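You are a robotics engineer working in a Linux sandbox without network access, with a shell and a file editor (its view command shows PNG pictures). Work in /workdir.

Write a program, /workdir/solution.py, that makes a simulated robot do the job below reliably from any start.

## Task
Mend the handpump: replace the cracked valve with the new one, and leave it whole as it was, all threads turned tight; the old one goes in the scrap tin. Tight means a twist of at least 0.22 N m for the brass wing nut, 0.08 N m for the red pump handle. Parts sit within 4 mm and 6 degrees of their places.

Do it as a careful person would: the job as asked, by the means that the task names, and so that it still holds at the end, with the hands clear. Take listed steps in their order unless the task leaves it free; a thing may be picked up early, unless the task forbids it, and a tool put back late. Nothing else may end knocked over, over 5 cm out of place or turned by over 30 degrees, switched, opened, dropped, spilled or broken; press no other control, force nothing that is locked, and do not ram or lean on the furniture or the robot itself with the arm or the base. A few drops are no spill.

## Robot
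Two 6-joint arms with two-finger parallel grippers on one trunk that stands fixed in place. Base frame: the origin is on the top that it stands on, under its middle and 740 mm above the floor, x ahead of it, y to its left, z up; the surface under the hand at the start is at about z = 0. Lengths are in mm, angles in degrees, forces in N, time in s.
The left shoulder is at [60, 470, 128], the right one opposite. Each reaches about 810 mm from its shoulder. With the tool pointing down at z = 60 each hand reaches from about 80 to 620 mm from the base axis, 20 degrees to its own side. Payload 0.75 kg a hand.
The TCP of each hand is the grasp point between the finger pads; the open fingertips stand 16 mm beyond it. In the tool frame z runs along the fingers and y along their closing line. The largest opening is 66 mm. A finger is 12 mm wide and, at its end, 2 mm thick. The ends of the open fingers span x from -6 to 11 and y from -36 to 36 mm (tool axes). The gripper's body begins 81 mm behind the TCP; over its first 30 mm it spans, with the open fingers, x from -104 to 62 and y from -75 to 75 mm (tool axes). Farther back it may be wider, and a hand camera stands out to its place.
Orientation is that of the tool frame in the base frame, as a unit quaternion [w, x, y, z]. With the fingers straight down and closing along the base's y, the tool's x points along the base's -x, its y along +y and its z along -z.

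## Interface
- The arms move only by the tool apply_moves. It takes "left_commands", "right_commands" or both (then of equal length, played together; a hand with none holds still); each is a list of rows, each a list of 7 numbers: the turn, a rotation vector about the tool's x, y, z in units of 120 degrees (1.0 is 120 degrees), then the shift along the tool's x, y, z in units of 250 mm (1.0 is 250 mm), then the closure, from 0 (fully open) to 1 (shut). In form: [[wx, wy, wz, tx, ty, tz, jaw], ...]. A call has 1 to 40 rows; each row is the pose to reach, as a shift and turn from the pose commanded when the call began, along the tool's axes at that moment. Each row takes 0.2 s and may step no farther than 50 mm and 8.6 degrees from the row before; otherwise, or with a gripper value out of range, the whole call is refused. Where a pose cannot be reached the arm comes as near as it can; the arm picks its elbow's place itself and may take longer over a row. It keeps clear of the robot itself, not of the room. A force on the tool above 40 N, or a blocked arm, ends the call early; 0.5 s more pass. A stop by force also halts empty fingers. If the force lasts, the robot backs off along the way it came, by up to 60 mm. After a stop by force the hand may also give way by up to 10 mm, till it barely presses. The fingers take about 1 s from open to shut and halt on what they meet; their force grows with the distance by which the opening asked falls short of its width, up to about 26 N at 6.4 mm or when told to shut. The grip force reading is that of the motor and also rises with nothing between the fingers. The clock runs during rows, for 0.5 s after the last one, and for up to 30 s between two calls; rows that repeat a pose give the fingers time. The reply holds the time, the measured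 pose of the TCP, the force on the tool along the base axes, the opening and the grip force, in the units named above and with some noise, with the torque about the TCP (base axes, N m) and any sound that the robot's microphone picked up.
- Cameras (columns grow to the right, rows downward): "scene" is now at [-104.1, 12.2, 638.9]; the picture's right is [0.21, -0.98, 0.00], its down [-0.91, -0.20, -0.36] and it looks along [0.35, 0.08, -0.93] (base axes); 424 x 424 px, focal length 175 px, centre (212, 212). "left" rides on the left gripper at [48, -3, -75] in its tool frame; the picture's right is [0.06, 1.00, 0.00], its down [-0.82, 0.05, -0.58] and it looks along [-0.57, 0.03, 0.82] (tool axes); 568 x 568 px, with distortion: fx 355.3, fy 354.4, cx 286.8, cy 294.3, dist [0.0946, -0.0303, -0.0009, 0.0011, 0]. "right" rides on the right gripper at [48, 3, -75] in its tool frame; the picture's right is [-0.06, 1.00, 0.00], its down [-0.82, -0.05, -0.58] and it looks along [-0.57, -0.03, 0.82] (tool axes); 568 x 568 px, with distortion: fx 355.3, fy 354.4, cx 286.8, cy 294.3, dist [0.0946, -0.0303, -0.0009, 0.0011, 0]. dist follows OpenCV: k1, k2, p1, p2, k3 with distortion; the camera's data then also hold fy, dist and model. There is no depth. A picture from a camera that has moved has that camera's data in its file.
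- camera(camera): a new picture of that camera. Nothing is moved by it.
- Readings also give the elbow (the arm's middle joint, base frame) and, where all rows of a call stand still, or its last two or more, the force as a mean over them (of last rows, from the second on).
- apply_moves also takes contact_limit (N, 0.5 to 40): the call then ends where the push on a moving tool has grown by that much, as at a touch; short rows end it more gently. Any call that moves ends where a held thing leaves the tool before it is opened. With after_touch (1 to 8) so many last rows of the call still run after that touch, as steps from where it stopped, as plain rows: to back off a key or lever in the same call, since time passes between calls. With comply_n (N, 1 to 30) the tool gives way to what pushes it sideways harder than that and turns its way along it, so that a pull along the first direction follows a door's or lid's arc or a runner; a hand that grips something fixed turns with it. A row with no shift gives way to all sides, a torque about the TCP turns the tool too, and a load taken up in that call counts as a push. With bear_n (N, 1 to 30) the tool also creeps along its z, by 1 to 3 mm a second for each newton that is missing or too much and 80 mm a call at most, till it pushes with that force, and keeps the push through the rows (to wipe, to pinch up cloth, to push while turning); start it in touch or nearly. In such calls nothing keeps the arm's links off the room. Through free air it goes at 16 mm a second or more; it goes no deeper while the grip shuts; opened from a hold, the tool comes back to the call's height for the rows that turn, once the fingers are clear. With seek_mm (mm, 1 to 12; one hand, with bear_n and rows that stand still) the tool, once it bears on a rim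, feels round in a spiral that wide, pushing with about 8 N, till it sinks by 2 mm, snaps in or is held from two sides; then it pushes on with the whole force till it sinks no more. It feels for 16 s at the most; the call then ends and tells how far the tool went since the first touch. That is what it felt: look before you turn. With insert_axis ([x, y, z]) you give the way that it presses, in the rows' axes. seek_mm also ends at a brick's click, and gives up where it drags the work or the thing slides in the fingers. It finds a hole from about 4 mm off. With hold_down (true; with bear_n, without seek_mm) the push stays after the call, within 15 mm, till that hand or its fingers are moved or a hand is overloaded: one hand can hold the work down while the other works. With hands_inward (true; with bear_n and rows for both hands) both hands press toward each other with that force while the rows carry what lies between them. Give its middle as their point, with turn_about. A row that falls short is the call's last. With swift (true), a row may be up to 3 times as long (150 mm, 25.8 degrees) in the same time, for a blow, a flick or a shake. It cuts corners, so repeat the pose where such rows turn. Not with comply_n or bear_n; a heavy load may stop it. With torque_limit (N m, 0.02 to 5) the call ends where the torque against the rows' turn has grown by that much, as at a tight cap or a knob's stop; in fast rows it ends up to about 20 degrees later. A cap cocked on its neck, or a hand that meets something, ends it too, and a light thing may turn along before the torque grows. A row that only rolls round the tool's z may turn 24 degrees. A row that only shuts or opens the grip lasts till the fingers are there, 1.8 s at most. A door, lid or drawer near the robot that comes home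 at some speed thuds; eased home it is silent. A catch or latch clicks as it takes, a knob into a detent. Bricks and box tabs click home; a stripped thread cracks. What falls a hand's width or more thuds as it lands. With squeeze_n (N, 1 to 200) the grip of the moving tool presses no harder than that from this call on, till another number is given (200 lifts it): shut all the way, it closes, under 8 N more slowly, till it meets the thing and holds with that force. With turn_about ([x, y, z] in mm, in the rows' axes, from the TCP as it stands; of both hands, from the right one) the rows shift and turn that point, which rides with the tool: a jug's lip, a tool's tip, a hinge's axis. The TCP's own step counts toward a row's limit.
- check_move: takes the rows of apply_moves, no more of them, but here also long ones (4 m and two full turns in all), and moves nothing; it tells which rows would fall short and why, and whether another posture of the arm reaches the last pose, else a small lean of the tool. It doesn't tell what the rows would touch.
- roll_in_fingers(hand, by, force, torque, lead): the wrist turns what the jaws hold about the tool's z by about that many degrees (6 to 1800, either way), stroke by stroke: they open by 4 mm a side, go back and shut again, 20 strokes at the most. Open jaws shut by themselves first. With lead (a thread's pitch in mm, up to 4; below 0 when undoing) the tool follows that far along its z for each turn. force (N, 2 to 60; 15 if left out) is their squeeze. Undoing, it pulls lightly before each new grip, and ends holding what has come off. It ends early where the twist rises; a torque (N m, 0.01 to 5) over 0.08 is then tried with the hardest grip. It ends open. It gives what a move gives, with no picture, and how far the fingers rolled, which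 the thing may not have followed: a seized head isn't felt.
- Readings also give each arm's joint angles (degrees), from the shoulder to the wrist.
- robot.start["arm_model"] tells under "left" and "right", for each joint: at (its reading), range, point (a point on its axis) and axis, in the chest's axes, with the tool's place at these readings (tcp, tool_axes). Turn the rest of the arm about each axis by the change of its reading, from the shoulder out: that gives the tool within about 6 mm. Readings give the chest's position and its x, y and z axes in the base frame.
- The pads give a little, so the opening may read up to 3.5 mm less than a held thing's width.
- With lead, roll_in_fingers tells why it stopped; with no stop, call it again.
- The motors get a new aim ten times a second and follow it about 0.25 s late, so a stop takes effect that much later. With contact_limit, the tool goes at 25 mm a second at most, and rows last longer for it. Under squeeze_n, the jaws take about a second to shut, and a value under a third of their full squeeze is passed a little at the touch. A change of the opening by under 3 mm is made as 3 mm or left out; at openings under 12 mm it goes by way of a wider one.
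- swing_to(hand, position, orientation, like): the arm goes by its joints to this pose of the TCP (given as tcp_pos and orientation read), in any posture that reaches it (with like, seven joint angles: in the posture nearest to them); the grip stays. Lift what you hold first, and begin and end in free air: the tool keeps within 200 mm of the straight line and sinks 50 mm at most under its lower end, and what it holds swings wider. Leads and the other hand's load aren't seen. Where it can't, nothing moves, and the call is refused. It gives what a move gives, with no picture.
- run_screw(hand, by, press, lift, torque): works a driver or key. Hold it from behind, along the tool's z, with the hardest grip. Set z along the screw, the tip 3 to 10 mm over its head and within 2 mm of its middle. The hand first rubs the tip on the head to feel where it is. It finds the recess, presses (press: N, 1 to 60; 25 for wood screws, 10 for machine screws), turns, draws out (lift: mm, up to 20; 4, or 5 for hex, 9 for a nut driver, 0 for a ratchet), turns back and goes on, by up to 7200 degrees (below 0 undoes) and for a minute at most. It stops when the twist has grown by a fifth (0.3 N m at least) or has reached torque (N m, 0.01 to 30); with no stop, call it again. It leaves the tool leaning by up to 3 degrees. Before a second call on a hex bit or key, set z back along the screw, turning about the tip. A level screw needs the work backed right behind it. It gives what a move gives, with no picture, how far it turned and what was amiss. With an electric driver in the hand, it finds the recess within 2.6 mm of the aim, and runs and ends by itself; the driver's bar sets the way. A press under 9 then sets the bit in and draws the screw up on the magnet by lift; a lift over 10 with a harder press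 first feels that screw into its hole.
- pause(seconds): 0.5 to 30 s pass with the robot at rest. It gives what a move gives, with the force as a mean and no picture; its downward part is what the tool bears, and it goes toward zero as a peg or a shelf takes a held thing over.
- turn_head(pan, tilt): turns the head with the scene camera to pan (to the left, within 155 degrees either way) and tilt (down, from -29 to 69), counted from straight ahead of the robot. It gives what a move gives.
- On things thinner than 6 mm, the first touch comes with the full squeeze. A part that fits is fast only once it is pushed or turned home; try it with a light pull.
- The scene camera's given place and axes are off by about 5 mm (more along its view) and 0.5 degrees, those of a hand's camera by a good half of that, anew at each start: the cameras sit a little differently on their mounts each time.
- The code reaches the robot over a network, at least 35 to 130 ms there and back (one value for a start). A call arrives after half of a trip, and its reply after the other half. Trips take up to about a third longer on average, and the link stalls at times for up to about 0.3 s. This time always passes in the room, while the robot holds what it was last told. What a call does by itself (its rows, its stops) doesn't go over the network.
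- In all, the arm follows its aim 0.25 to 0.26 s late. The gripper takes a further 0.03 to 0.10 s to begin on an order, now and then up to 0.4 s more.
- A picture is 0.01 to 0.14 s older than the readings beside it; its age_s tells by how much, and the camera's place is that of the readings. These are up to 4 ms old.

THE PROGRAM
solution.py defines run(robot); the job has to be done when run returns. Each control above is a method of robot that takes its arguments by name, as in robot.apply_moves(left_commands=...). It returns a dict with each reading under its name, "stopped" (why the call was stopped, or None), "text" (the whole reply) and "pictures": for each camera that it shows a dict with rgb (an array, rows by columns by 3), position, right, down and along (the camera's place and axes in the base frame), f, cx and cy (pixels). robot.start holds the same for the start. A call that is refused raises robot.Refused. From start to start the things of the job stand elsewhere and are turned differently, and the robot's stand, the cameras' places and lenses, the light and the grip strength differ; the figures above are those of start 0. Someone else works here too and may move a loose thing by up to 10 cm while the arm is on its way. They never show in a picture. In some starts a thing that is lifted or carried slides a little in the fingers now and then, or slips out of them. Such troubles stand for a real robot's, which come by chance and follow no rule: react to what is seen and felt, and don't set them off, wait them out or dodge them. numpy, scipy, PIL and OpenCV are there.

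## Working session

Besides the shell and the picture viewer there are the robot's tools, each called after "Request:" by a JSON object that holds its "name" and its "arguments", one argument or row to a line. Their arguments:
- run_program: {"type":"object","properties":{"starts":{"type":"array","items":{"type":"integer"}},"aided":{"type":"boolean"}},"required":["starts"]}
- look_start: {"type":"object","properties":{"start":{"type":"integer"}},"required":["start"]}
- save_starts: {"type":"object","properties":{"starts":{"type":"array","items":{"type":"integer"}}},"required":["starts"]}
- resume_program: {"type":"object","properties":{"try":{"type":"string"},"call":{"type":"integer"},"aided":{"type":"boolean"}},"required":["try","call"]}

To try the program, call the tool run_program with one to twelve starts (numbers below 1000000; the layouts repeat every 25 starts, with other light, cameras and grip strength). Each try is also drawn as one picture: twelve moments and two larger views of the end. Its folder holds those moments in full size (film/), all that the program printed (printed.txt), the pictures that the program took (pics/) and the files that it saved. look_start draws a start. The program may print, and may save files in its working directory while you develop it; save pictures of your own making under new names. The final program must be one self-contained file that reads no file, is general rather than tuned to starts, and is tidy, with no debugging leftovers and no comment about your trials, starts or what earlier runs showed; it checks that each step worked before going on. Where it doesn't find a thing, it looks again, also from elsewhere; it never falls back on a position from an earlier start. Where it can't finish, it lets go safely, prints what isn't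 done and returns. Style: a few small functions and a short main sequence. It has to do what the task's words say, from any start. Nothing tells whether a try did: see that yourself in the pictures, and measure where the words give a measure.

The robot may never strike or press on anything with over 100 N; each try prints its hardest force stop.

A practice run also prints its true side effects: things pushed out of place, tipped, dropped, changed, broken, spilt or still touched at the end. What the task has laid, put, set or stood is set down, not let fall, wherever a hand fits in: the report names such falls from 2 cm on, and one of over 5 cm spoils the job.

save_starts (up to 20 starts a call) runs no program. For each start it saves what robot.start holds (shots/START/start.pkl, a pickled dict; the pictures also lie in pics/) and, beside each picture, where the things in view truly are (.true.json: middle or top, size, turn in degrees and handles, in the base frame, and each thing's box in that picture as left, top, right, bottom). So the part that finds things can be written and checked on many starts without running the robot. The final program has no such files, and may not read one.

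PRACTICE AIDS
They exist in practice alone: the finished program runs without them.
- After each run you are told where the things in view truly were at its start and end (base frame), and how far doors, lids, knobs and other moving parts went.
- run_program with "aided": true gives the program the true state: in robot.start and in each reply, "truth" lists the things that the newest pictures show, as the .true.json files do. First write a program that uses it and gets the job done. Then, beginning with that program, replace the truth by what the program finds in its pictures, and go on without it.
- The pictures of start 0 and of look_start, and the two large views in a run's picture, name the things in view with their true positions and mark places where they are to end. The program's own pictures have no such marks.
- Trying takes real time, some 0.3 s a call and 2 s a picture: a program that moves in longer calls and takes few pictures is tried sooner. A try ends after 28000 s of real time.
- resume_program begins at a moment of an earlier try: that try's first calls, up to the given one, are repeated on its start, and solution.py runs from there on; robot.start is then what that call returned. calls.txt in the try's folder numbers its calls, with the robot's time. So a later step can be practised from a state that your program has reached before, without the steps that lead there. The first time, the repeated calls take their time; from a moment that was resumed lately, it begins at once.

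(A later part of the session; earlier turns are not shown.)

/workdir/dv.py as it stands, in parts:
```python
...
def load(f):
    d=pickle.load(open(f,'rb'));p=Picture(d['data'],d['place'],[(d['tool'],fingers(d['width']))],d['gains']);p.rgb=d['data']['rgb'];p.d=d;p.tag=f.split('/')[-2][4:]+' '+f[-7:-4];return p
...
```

```bash
cd /workdir && grep -n "pull" runs/024_start*/log.txt | cut -c1-220; awk '/CHECKPOINT off/{f=1} f{print; n++} n>22{exit}' runs/024_start3/log.txt | cut -c1-220
```

```text
runs/024_start0/log.txt:148: 301.0 c195 pull 0.69 p[ -0.7  66.4 175.5] side 96 lean 48 F[4.3, -12.8, -10.7] M[-0.12, 0.0, -0.04] w17.1/26.2 TRUE[nut [0, 60, 164] yaw -83.0 tilt 0 z [153.0, 176.0]]
runs/024_start0/log.txt:153: 315.9 c204 pull 0.68 p[ -0.7  64.8 176.4] side 96 lean 47 F[2.1, -10.8, -10.5] M[0.01, 0.03, 0.05] w38.8/25.9 TRUE[nut [0, 60, 165] yaw 6.0 tilt 0 z [153.0, 176.0]]
runs/024_start0/log.txt:158: 328.8 c213 pull 0.49 p[ -0.6  65.5 174.7] side 95 lean 47 F[4.7, -10.8, -11.3] M[-0.1, 0.02, 0.07] w16.8/25.7 TRUE[nut [0, 60, 165] yaw 93.0 tilt 0 z [153.0, 176.0]]
runs/024_start0/log.txt:163: 341.6 c222 pull 0.58 p[ -0.3  65.6 177.8] side 95 lean 47 F[4.1, -11.2, -9.6] M[-0.09, 0.02, 0.01] w38.8/26.4 TRUE[nut [0, 60, 165] yaw -177.0 tilt 0 z [154.0, 177.0]]
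runs/024_start0/log.txt:168: 354.6 c231 pull 2.91 p[ -1.5  66.3 178.4] side 95 lean 47 F[0.0, -1.0, -1.5] M[-0.04, 0.0, 0.0] w16.8/26.0 TRUE[nut [-1, 60, 169] yaw -85.0 tilt 1 z [157.0, 180.0]]
runs/024_start3/log.txt:147: 276.2 c185 pull 0.21 p[  0.3  62.9 176.8] side 96 lean 47 F[2.2, -14.7, -8.2] M[-0.13, 0.06, 0.0] w38.9/32.8 TRUE[nut [0, 60, 163] yaw 5.0 tilt 0 z [152.0, 175.0]]
runs/024_start3/log.txt:152: 288.6 c194 pull 0.66 p[  0.3  67.  173.5] side 95 lean 47 F[2.5, -15.1, -8.5] M[-0.14, 0.06, 0.0] w16.8/32.8 TRUE[nut [0, 60, 164] yaw 97.0 tilt 0 z [152.0, 175.0]]
runs/024_start3/log.txt:157: 301.6 c204 pull 0.25 p[  0.6  64.  175.9] side 95 lean 47 F[3.1, -13.4, -9.7] M[-0.11, 0.06, 0.08] w38.9/33.2 TRUE[nut [0, 60, 164] yaw -176.0 tilt 0 z [153.0, 176.0]]
runs/024_start3/log.txt:162: 314.9 c214 pull 0.58 p[  0.3  66.4 175.2] side 95 lean 47 F[5.0, -16.2, -7.1] M[-0.17, 0.0, -0.01] w16.8/33.1 TRUE[nut [0, 60, 164] yaw -82.0 tilt 0 z [153.0, 176.0]]
runs/024_start3/log.txt:167: 327.6 c223 pull 0.44 p[  0.8  63.8 177.4] side 95 lean 47 F[3.1, -16.6, -7.0] M[-0.1, -0.01, 0.03] w38.9/32.8 TRUE[nut [0, 60, 165] yaw 6.0 tilt 0 z [153.0, 176.0]]
runs/024_start3/log.txt:172: 339.7 c232 pull 0.21 p[  0.5  66.2 176.5] side 95 lean 48 F[4.6, -14.9, -6.9] M[-0.22, 0.03, 0.01] w16.8/33.2 TRUE[nut [0, 60, 165] yaw 100.0 tilt 0 z [153.0, 176.0]]
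runs/024_start3/log.txt:181: 354.6 c245 pull 0.19 p[  0.6  64.2 179. ] side 95 lean 48 F[3.9, -15.6, -6.9] M[-0.09, -0.09, -0.01] w38.9/33.1 TRUE[nut [0, 60, 165] yaw -173.0 tilt 0 z [154.0, 177.0]]
runs/024_start3/log.txt:186: 366.6 c254 pull 4.66 p[  0.5  65.9 180.2] side 96 lean 48 F[0.9, 0.2, -2.2] M[-0.03, -0.03, 0.01] w16.8/33.0 TRUE[nut [0, 61, 170] yaw -81.0 tilt 1 z [159.0, 182.0]]
runs/024_start3/log.txt:206: 384.6 c275 pull 0.26 p[  2.8  60.4 174.6] side -0 lean 50 F[-1.9, 0.4, -18.5] M[-0.24, 0.03, -0.01] w15.6/33.0 TRUE[nut [0, 60, 165] yaw -157.0 tilt 0 z [154.0, 177.0]]
runs/024_start5/log.txt:150: 302.4 c201 pull 1.09 p[ -0.8  65.8 178.3] side 95 lean 46 F[2.5, -7.7, -15.6] M[0.04, -0.05, 0.05] w38.7/32.6 TRUE[nut [0, 60, 164] yaw -175.0 tilt 0 z [153.0, 176.0]]
runs/024_start5/log.txt:155: 315.2 c210 pull 0.50 p[ -1.2  67.2 174.2] side 95 lean 47 F[1.1, -8.1, -10.5] M[-0.08, 0.0, 0.09] w16.3/33.4 TRUE[nut [0, 60, 164] yaw -98.0 tilt 0 z [153.0, 176.0]]
runs/024_start5/log.txt:162: 330.2 c221 pull 1.00 p[ -0.8  65.6 173.3] side 95 lean 47 F[1.8, -13.6, -11.9] M[-0.14, 0.0, -0.08] w16.8/33.2 TRUE[nut [0, 60, 164] yaw -85.0 tilt 0 z [153.0, 176.0]]
runs/024_start5/log.txt:167: 344.5 c230 pull 0.70 p[ -0.7  65.5 176.8] side 95 lean 47 F[2.2, -13.1, -10.1] M[-0.11, 0.07, 0.02] w38.7/33.1 TRUE[nut [0, 60, 165] yaw 5.0 tilt 0 z [153.0, 176.0]]
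runs/024_start5/log.txt:172: 357.9 c239 pull 0.50 p[ -1.   67.1 173.7] side 95 lean 47 F[2.6, -14.1, -14.2] M[-0.13, 0.04, -0.01] w16.8/33.1 TRUE[nut [0, 60, 165] yaw 95.0 tilt 0 z [153.0, 176.0]]
runs/024_start5/log.txt:177: 370.6 c248 pull 0.80 p[ -1.   65.3 176.3] side 95 lean 47 F[2.1, -13.8, -13.7] M[-0.08, 0.05, 0.03] w38.7/33.2 TRUE[nut [0, 60, 165] yaw -176.0 tilt 0 z [154.0, 177.0]]
runs/024_start5/log.txt:182: 384.4 c257 pull 7.82 p[ -0.6  65.2 182.1] side 95 lean 48 F[0.7, -0.6, -2.8] M[-0.02, -0.03, -0.03] w16.8/33.6 TRUE[nut [0, 60, 174] yaw -83.0 tilt 1 z [162.0, 185.0]]
runs/024_start5/log.txt:296: 658.0 c452 pull 0.15 p[  6.5 -59.5 174.1] side 7 lean 47 F[-1.6, -3.4, -6.7] M[0.26, 0.0, 0.0] w16.6/32.7 TRUE[nut [0, -60, 163] yaw -4.0 tilt 0 z [152.0, 175.0]]
runs/024_start5/log.txt:309: 685.7 c474 pull 0.36 p[  5.  -59.6 176.3] side 8 lean 48 F[-2.3, -5.9, -8.2] M[0.32, 0.06, -0.05] w38.7/33.2 TRUE[nut [0, -60, 164] yaw 95.0 tilt 0 z [152.0, 175.0]]
runs/024_start5/log.txt:314: 698.4 c483 pull 0.21 p[  6.4 -59.2 174.5] side 9 lean 48 F[-2.9, -6.8, -6.0] M[0.16, 0.02, 0.05] w16.6/33.4 TRUE[nut [0, -60, 164] yaw 180.0 tilt 0 z [153.0, 176.0]]
runs/024_start5/log.txt:319: 711.8 c492 pull 0.37 p[  5.  -59.5 176.5] side 8 lean 48 F[-3.3, -6.5, -9.4] M[0.37, 0.06, 0.04] w38.6/33.1 TRUE[nut [0, -60, 164] yaw -95.0 tilt 0 z [153.0, 176.0]]
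runs/024_start5/log.txt:324: 721.7 c502 pull 0.36 p[  3.5 -59.6 175. ] side 9 lean 48 F[-2.9, -7.0, -1.0] M[0.35, 0.0, -0.03] w38.7/32.7 TRUE[nut [0, -60, 164] yaw -85.0 tilt 0 z [153.0, 176.0]]
runs/024_start5/log.txt:329: 734.7 c511 pull 0.03 p[  6.2 -59.6 172.9] side 8 lean 49 F[-1.5, -6.5, -8.3] M[0.1, -0.09, 0.01] w16.6/32.8 TRUE[nut [0, -60, 165] yaw 1.0 tilt 0 z [153.0, 176.0]]
runs/024_start5/log.txt:338: 751.3 c525 pull 0.16 p[  4.3 -59.8 176.9] side 8 lean 49 F[-3.3, -7.1, -7.0] M[0.34, 0.0, -0.01] w38.6/32.9 TRUE[nut [0, -60, 165] yaw 88.0 tilt 0 z [153.0, 176.0]]
runs/024_start5/log.txt:343: 761.1 c535 pull 0.11 p[  2.7 -60.1 176.3] side 7 lean 48 F[-1.2, -3.5, 0.2] M[0.25, -0.07, -0.11] w38.7/32.9 TRUE[nut [0, -60, 165] yaw 97.0 tilt 0 z [153.0, 176.0]]
runs/024_start5/log.txt:348: 775.4 c546 pull 0.03 p[  5.  -59.6 176. ] side 7 lean 49 F[-2.4, -6.2, -7.2] M[0.14, -0.03, 0.01] w16.8/33.2 TRUE[nut [0, -60, 165] yaw -178.0 tilt 0 z [154.0, 177.0]]
runs/024_start5/log.txt:353: 788.1 c555 pull 0.39 p[  5.2 -59.5 178. ] side 8 lean 48 F[-3.1, -10.3, -6.3] M[0.36, 0.07, 0.08] w38.7/33.3 TRUE[nut [0, -60, 166] yaw -91.0 tilt 0 z [154.0, 177.0]]
runs/024_start5/log.txt:358: 800.4 c564 pull 7.89 p[  5.1 -59.7 183.2] side 8 lean 47 F[-2.3, -4.7, -1.8] M[0.01, -0.04, 0.0] w15.8/32.8 TRUE[nut [0, -60, 174] yaw -14.0 tilt 2 z [162.0, 186.0]]
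 366.6 c254 CHECKPOINT off
 368.5 c257 PIC 55 left
 368.5 c257 in hand nut 0.76 [ 0.24 -0.27  1.8  -0.83  0.34 -0.82] ([  0.4  59.5 161.5] yaw 97.7 tilt 0.4) TRUE[nut [0, 60, 172] yaw -84.0 tilt 1 z [161.0, 184.0]]
 371.8 c262 PIC 56 left
 371.8 c262 in hand nut 0.75 [-0.19  0.08  0.02 -0.16 -0.01 -0.06] ([ -0.3  59.4 159.8] yaw 95.4 tilt 0.2) TRUE[nut [-1, 60, 171] yaw -86.0 tilt 1 z [159.0, 182.0]]
 374.2 c265 hover ([ -0.2  59.9 159.5] yaw 95.5 tilt 0.1) TRUE[nut [-1, 60, 171] yaw -86.0 tilt 0 z [159.0, 182.0]]
 374.2 c266 PIC 57 left
 374.2 c266 in hand nut 0.76 [-0.08  0.13 -0.09 -0.01  0.01  0.02] ([ -0.2  59.9 159.5] yaw 95.4 tilt 0.2) TRUE[nut [-1, 60, 171] yaw -86.0 tilt 0 z [159.0, 182.0]]
 375.1 c267   down 3 3.70 [0.1, -0.5, 0.9]
 375.9 c268   down 6 4.93 [1.0, 8.0, 9.2]
 376.6 c269   down 9 4.96 [1.1, 17.1, 11.9]
 376.6 c269 down ([  0.6  59.4 154.6] yaw 95.6 tilt 0.8) p[  0.7  65.3 175.3] side 91 lean 49 F[1.1, 17.1, 11.9] M[0.2, 0.12, -0.05] w16.8/33.1 TRUE[nut [0, 60, 165] yaw -83.0 tilt 0 z [154.0, 177.0]]
 376.6 c270 PIC 58 left
 376.6 c270 in hand nut 0.71 [-0.03 -0.86  1.15  0.14  0.01  0.07] ([  0.6  59.6 154.7] yaw 96.8 tilt 0.4) TRUE[nut [0, 60, 165] yaw -83.0 tilt 0 z [154.0, 177.0]]
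 378.9 c271 on ([ -1.2  57.8 154.5] yaw 67.0 tilt 0.6) p[  1.9  62.9 175.1] side 61 lean 49 F[-2.6, 4.9, 4.6] M[-0.04, 0.01, 0.07] w15.6/33.5 TRUE[nut [0, 60, 165] yaw -99.0 tilt 0 z [154.0, 177.0]]
 381.1 c272 on ([ -2.7  58.8 154.3] yaw 37.0 tilt 1.2) p[  2.7  61.8 174.7] side 31 lean 50 F[-2.2, 5.1, 3.7] M[-0.02, -0.03, 0.09] w15.6/33.1 TRUE[nut [0, 60, 165] yaw -128.0 tilt 0 z [154.0, 177.0]]
 383.3 c273 on ([ -3.7  60.8 153.9] yaw 7.2 tilt 2.1) p[  2.9  60.6 174.3] side 1 lean 51 F[-0.3, 4.3, 3.4] M[-0.03, -0.04, 0.11] w15.6/33.2 TRUE[nut [0, 60, 165] yaw -157.0 tilt 0 z [154.0, 177.0]]
 383.3 c274 PIC 59 left
 383.3 c274 in hand nut 0.86 [-0.15 -1.64 16.17  1.64 -0.22  0.08] ([ -2.   60.7 153.9] yaw 23.3 tilt 0.5) TRUE[nut [0, 60, 165] yaw -157.0 tilt 0 z [154.0, 177.0]]
 384.6 c275 pull 0.26 p[  2.8  60.4 174.6] side -0 lean 50 F[-1.9, 0.4, -18.5] M[-0.24, 0.03, -0.01] w15.6/33.0 TRUE[nut [0, 60, 165] yaw -157.0 tilt 0 z [154.0, 177.0]]
 385.3 c276 ENGAGED
 387.9 c279 PIC 60 left
 387.9 c279 see nut 0.85 ([ -1.3  60.  154.1] yaw 21.9 tilt 0.6) TRUE[nut [0, 60, 165] yaw -157.0 tilt 0 z [154.0, 177.0]]
```

```bash
cd /workdir && grep -B12 "Traceback" runs/024_start10/log.txt | cut -c1-260; python3 - <<'E'
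import pickle
P=pickle.load(open('/workdir/runs/024_start10/paths.pk','rb'))
print(P[-1][1],P[-1][2])
E
ls runs/024_start10/film | head -20; cat runs/024_start10/printed.txt
```

```text
 163.2 c114 PIC 34 right
 163.2 c114 see nut 0.79 ([  0.5 -60.1 148.7] yaw 7.1 tilt 1.1) TRUE[nut [0, -60, 160] yaw 6.0 tilt 0 z [148.0, 171.0]]
 166.8 c117 grip nut 38.80 [ 0.14  0.09  0.05  1.2   0.49 -0.25] p[  1.  -64.  171.3] side -80 lean 48 F[-0.5, -6.7, 2.1] M[0.04, -0.01, 0.01] w38.8/33.2
 169.9 c118 turned p[  4.6 -59.7 171.8] side 7 lean 49 F[-1.8, -3.5, -0.9] M[-0.15, -0.05, -0.04] w38.8/32.4
 174.0 c121 PIC 35 right
 174.0 c121 see nut 0.74 ([  0.1 -60.  149.1] yaw -86.0 tilt 0.7) TRUE[nut [0, -60, 160] yaw 93.0 tilt 0 z [149.0, 172.0]]
 177.4 c124 grip nut 16.80 [ 0.14 -0.27  0.02  0.04  0.39 -0.56] p[  1.2 -65.7 169.3] side -80 lean 48 F[-0.1, -5.3, -0.2] M[-0.01, -0.04, -0.01] w16.6/33.1
 180.4 c125 turned p[  5.6 -59.6 169.6] side 7 lean 48 F[-1.2, -5.1, -0.1] M[0.03, 0.05, -0.08] w16.4/33.1
 184.7 c128 PIC 36 right
 184.7 c128 see nut 0.81 ([  0.3 -60.3 149.5] yaw -4.5 tilt 0.4) TRUE[nut [0, -60, 160] yaw 175.0 tilt 0 z [149.0, 172.0]]
 187.9 c131 grip nut 38.80 [ 0.46  0.27  0.37  0.2  -0.19 -0.31] p[  0.9 -63.8 172.1] side -80 lean 48 F[0.6, -6.6, 0.2] M[-0.1, -0.09, -0.04] w38.2/33.0
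 189.9 c132 STOP stopped in row 5 (right hand): the held thing left the tool; the commanded pose is now the measured one
 189.9 c132 Traceback (most recent call last):
130 52.4
00_0s.png
01_12s.png
02_30s.png
03_46s.png
04_65s.png
05_78s.png
06_97s.png
07_109s.png
08_130s.png
09_147s.png
10_174s.png
11_190s.png
<run_path>.Slipped: the right hand lost what it held
t 189.9
```

```bash
cd /workdir && tail -42 runs/024_start3/log.txt | grep -v PIC | cut -c1-215; cat s1.py; sed -n 1,60p dry.py
```

```text
 582.9 c425 see nut 0.76 ([  0.3  60.7 150.1] yaw 2.3 tilt 0.7) TRUE[nut [0, 60, 160] yaw 179.0 tilt 0 z [149.0, 172.0]]
 586.3 c428 grip nut 38.80 [-0.46  0.15 -0.3  -0.85  1.36  0.31] p[  0.7  62.8 173.4] side 91 lean 48 F[-1.1, 7.0, 1.1] M[0.13, 0.09, -0.02] w38.9/33.1
 589.3 c429 turned p[  2.2  60.7 172.7] side 2 lean 49 F[-2.6, 5.1, -4.9] M[-0.12, 0.04, 0.09] w38.9/33.4
 593.4 c432 see nut 0.79 ([  0.4  60.4 149.8] yaw -88.5 tilt 0.8) TRUE[nut [0, 60, 160] yaw 90.0 tilt 0 z [149.0, 172.0]]
 597.2 c436 grip nut 16.80 [-0.27 -0.3  -0.09 -1.05  0.66  1.09] p[  0.6  63.6 171.3] side 94 lean 48 F[0.6, 5.5, 0.3] M[0.1, -0.03, 0.11] w16.8/33.2
 600.2 c437 turned p[  2.9  60.4 170.4] side 2 lean 48 F[-2.4, 5.9, -2.2] M[-0.21, -0.02, 0.08] w16.8/33.0
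 604.8 c440 see nut 0.76 ([  0.7  60.3 149.2] yaw 177.0 tilt 0.7) TRUE[nut [0, 60, 160] yaw -1.0 tilt 0 z [148.0, 171.0]]
 605.9 c442 see nut 0.82 ([  0.5  59.9 149.4] yaw 179.0 tilt 0.0) TRUE[nut [0, 60, 160] yaw -1.0 tilt 0 z [148.0, 171.0]]
 609.5 c446 grip nut 38.80 [ 0.05 -0.07  0.31 -0.59 -0.33  0.47] p[  0.9  63.5 172.7] side 87 lean 48 F[1.0, 0.4, 2.5] M[0.01, 0.01, -0.03] w38.9/32.9
 612.3 c447 turned p[  2.6  60.5 171.9] side 2 lean 48 F[-1.2, 3.9, -3.8] M[-0.4, 0.01, 0.09] w38.9/32.8
 616.5 c450 see nut 0.82 ([  0.4  60.2 148.9] yaw 95.1 tilt 0.2) TRUE[nut [0, 60, 160] yaw -86.0 tilt 0 z [148.0, 171.0]]
 619.5 c453 grip nut 16.80 [-0.06 -0.2  -0.13 -0.02  0.7   0.18] p[  0.5  64.7 169.1] side 95 lean 48 F[0.7, 4.8, -0.2] M[0.01, 0.05, 0.02] w16.8/33.5
 622.5 c454 turned p[  4.1  60.8 168.6] side 2 lean 48 F[-2.3, 4.1, -3.4] M[-0.13, 0.0, 0.08] w16.8/33.2
 626.8 c457 see nut 0.77 ([  0.2  60.2 148.8] yaw 8.2 tilt 0.5) TRUE[nut [0, 60, 159] yaw -177.0 tilt 0 z [148.0, 171.0]]
 629.7 c460 grip nut 38.80 [ 0.01 -0.13 -0.13  0.05  0.41 -0.3 ] p[  0.6  63.1 172.5] side 93 lean 48 F[0.9, 9.0, 0.3] M[0.1, 0.2, 0.09] w38.9/33.5
 632.7 c461 turned p[  2.2  60.5 172. ] side 1 lean 48 F[-3.1, 4.7, -3.0] M[-0.38, -0.01, 0.07] w38.9/33.2
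 637.0 c464 see nut 0.85 ([  0.6  60.5 148.3] yaw -87.6 tilt 0.6) TRUE[nut [0, 60, 159] yaw 91.0 tilt 0 z [148.0, 171.0]]
 640.1 c467 grip nut 16.80 [ 0.02  0.31 -0.03  0.3  -0.08 -0.22] p[  0.3  65.  169.8] side 95 lean 48 F[1.4, 3.2, -0.3] M[0.03, 0.03, 0.02] w16.8/32.6
 643.1 c468 turned p[  4.   60.9 169. ] side 2 lean 49 F[-3.9, 8.4, -2.7] M[-0.08, 0.06, 0.05] w16.8/32.9
 647.4 c471 see nut 0.81 ([  0.3  60.1 148. ] yaw 179.1 tilt 1.0) TRUE[nut [0, 60, 159] yaw -2.0 tilt 0 z [147.0, 170.0]]
 651.4 c475 grip nut 38.80 [-0.08 -0.19  0.18 -0.44  0.05  0.79] p[  0.8  63.8 170.8] side 90 lean 48 F[1.8, -2.2, 0.8] M[0.05, 0.07, -0.09] w38.9/32.5
 654.7 c476 STOP stopped in row 12 (left hand): the torque grew by the amount asked; the commanded pose is now the measured one
 654.7 c476 turned p[  3.1  60.3 170. ] side 2 lean 48 F[0.9, 0.3, 1.2] M[0.07, -0.08, -0.02] w38.9/32.4
 658.9 c479 see nut 0.85 ([ -0.   60.3 147.8] yaw 95.7 tilt 1.4) TRUE[nut [0, 60, 158] yaw -84.0 tilt 0 z [147.0, 170.0]]
 663.7 c484 grip nut 16.80 [-0.09  0.06  0.48  0.03 -0.65 -0.24] p[  0.4  65.9 168.4] side 93 lean 48 F[0.6, 3.5, -0.3] M[-0.04, 0.21, -0.09] w16.8/33.0
 664.8 c485 tighten -4.00 -3.65 p[  0.8  66.  168.5] side 89 lean 48 F[-1.3, -0.9, -2.2] M[-0.08, 0.06, 0.16] w16.8/33.1 TRUE[nut [0, 60, 158] yaw -84.0 tilt 0 z [147.0, 170.0]]
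 665.8 c486 tighten -8.00 -7.86 p[  1.1  65.5 168.2] side 85 lean 48 F[-0.5, 3.7, 0.2] M[0.0, 0.0, 0.12] w16.6/32.7 TRUE[nut [0, 60, 158] yaw -84.0 tilt 0 z [147.0, 170.0]]
 666.7 c487 tighten -12.00 -12.21 p[  1.4  65.  168.4] side 80 lean 48 F[-1.0, 4.0, -0.9] M[0.08, 0.23, -0.01] w16.1/33.3 TRUE[nut [0, 60, 158] yaw -84.0 tilt 0 z [147.0, 170.0]]
 667.7 c488 tighten -16.00 -15.68 p[  1.8  65.1 168.5] side 77 lean 49 F[-0.5, -1.0, -2.0] M[0.01, 0.0, 0.11] w15.9/33.0 TRUE[nut [0, 60, 158] yaw -84.0 tilt 0 z [147.0, 170.0]]
 668.7 c489 tighten -20.00 -19.80 p[  2.   65.9 168.2] side 73 lean 49 F[-1.5, -0.4, -1.3] M[0.04, -0.04, 0.28] w15.9/33.0 TRUE[nut [0, 60, 158] yaw -84.0 tilt 0 z [147.0, 170.0]]
 669.6 c490 tighten -24.00 -23.43 p[  2.2  65.  168.5] side 69 lean 49 F[-2.7, 4.0, 0.1] M[0.06, -0.19, 0.66] w16.1/33.0 TRUE[nut [0, 60, 158] yaw -84.0 tilt 0 z [147.0, 170.0]]
 672.3 c494 see nut 0.85 ([ -0.4  58.9 147.4] yaw 95.9 tilt 1.4) TRUE[nut [0, 60, 158] yaw -84.0 tilt 0 z [147.0, 170.0]]
 673.5 c495 END real 1130.76
import pickle,glob,numpy as np
np.set_printoptions(precision=2,suppress=True,linewidth=200)
for f in sorted(glob.glob('runs/*/paths.pk')):
    R=pickle.load(open(f,'rb'))
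    if not R or len(R[0])<11: print(f,len(R),'old');continue
    for name in('left','right'):
        D=[r for r in R if r[0]==name and not r[10] and r[2]>45]
        if len(D)<8: continue
        d=np.array([r[7]-r[5] for r in D]);way=np.array([r[8] for r in D]);w=np.array([r[9] for r in D])
        print(f,name,len(D))
        for j in range(6):
            A=np.c_[np.ones(len(D)),w[:,j],way[:,j]];c=np.linalg.lstsq(A,d[:,j],rcond=1e-3)[0]
            print('  j',j,c,'res %.2f'%np.std(d[:,j]-A@c),'w %.2f..%.2f'%(w[:,j].min(),w[:,j].max()))
# kinematic dry run of prog.run over layouts: python3 dry.py starts... 
import sys,inspect,collections
from pl import *
import prog
S0=dict(s=0,bench=None,want=0,worst={},move={})
def quat(R):
    v=np.radians(rotvec(R));a=np.linalg.norm(v);return [np.cos(a/2),*(v/a*np.sin(a/2))]
def where():
    n=[f.function for f in inspect.stack(0)][::-1];n=[x for x in n if x not in('<module>','run','send','follow','move','where','audit','main','settle','<genexpr>','<lambda>','call')];return '/'.join(n[-3:])
def audit(arm,G,q):
    T=inv(arm.origin())@G;s=S0['s'];Pn,r,n0=body(arm.name,T,arm.get('grip_width'),q);b=S0['bench'];d={}
    own=Pn[:n0];extra=apply(T@arm.held,np.vstack([x.dots for x in arm.load.shape])[::5]) if arm.load else np.zeros((0,3))
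    if arm.load and arm.load.name=='piston': extra=np.vstack([extra,apply(T@arm.held@upright(Z*16,-25),PLATE[0].dots)])
    A=np.vstack([Pn,extra]);R=np.r_[r,np.zeros(len(extra))]
    d['leaf']=(sbox(apply(LEAF[s],A),[0,-210,0],[40,210,303])-R).min()
    for k in('mast','ring'): d[k]=(OB[k](A)-R).min()
    d['bases']=min(scyl(np.vstack([own,extra]),-70,y,90,0,90).min() for y in(390,-550))
    free=arm.load is not None and np.hypot(*((T@arm.held)[:2,3]-(arm.load.seat if arm.load.seat is not None else HOME)[:2,3]))>3
    B=A if free else Pn;RB=R if free else r
    if not(S0.get('nutwork')): d['studs']=(OB['studs'](B)-RB).min()
    d['base']=(OB['base'](B)-RB).min()
    for p in (b.parts if b else []):
        if p is arm.load or p is S0.get('target') or p.pose is None or any(a.load is p for a in S0['arms']): continue
        Q=apply(inv(p.pose),B);near=np.linalg.norm(Q[:,:2],axis=1)<160
        if near.any(): d[p.name]=min(((Q[near]@so.planes[:,:3].T+so.planes[:,3]).max(1)-RB[near]).min() for so in p.shape)
    for a in S0['arms']:
        if a is not arm:
            o,ro,_=body(a.name,a.here(),66,a.joints());from scipy.spatial import cKDTree
            dd,i=cKDTree(o[::3]).query(Pn[::3]);d['other']=(dd-ro[::3][i]-r[::3]).min()
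    d['limit']=np.minimum(q-LIM[:,0],LIM[:,1]-q).min()*3+5
    k=min(d,key=d.get);tag=arm.name[0]+' '+where()+' '+(arm.load.name if arm.load else S0['target'].name if S0.get('target') else '')
    if d[k]<S0['worst'].get((tag,k),(LIMIT,))[0]: S0['worst'][tag,k]=(d[k],s,T[:3,3].round().astype(int).tolist(),np.round(q).astype(int).tolist() if k=='limit' else '')
def send(arm,poses,**o):
    q=arm.joints();n=arm.name+'_';arm.reply=dict(arm.reply)
    for i,G in enumerate(poses):
        g=gap(arm.command,G);assert np.linalg.norm(g[:3])<8.6 and np.linalg.norm(g[3:])<50
        arm.command=G;q=arm.solve(G,q);S0['rows']+=1
        if np.abs(gap(G,arm.chain(q)[2])).max()>1: print('unreachable',S0['s'],where(),(G[:3,3]-O).round())
        if np.linalg.norm(g)>1.5: audit(arm,G,q)
    arm.reply[n+'tcp_pos']=G[:3,3];arm.reply[n+'orientation']=quat(G[:3,:3]);arm.reply[n+'joint angles']=np.insert(q,2,0)
    arm.reply[n+'grip_width']=S0['want'] if arm.jaw==1 and not arm.load else arm.get('grip_width') if arm.jaw==1 else 66*(1-arm.jaw)
Arm.send=send;Arm.SOFT=np.zeros(6)
def fol(arm,path,**o):
    q=arm.joints();poses=[arm.command]
    for T in path:
        q=arm.aim(T,q);q[0]=min(q[0],arm.WAIST+1);poses+=between(poses[-1],arm.chain(q)[2],45,8.5)
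    send(arm,poses[1:]);return 'torque' if 'torque_limit' in o and arm.load.pose[2,3]<147.1 else None
Arm.follow=fol;Arm.settle=lambda *a,**k:None
class Pic:
    def has(s,c,T,p):
        p=apply(T,p)+Z*2;return 1.*((OB['ring'](p)>0)&(sbox(apply(LEAF[S0['s']],p),[0,-210,-9],[300,210,303])>0))
Arm.picture=lambda a:Pic();Arm.learn=lambda *a,**k:True
def patch(name,f): setattr(prog,name,f)
_init=Arm.__init__
def init(a,*x): _init(a,*x);a.pump=pose(p=O);S0['arms'].append(a)
Arm.__init__=init
_b=Bench.__init__
def binit(b,*x): _b(b,*x);S0['bench']=b
Bench.__init__=binit
patch('find_pump',lambda a:a.look([160,60,130]-O,50,10,380))
```

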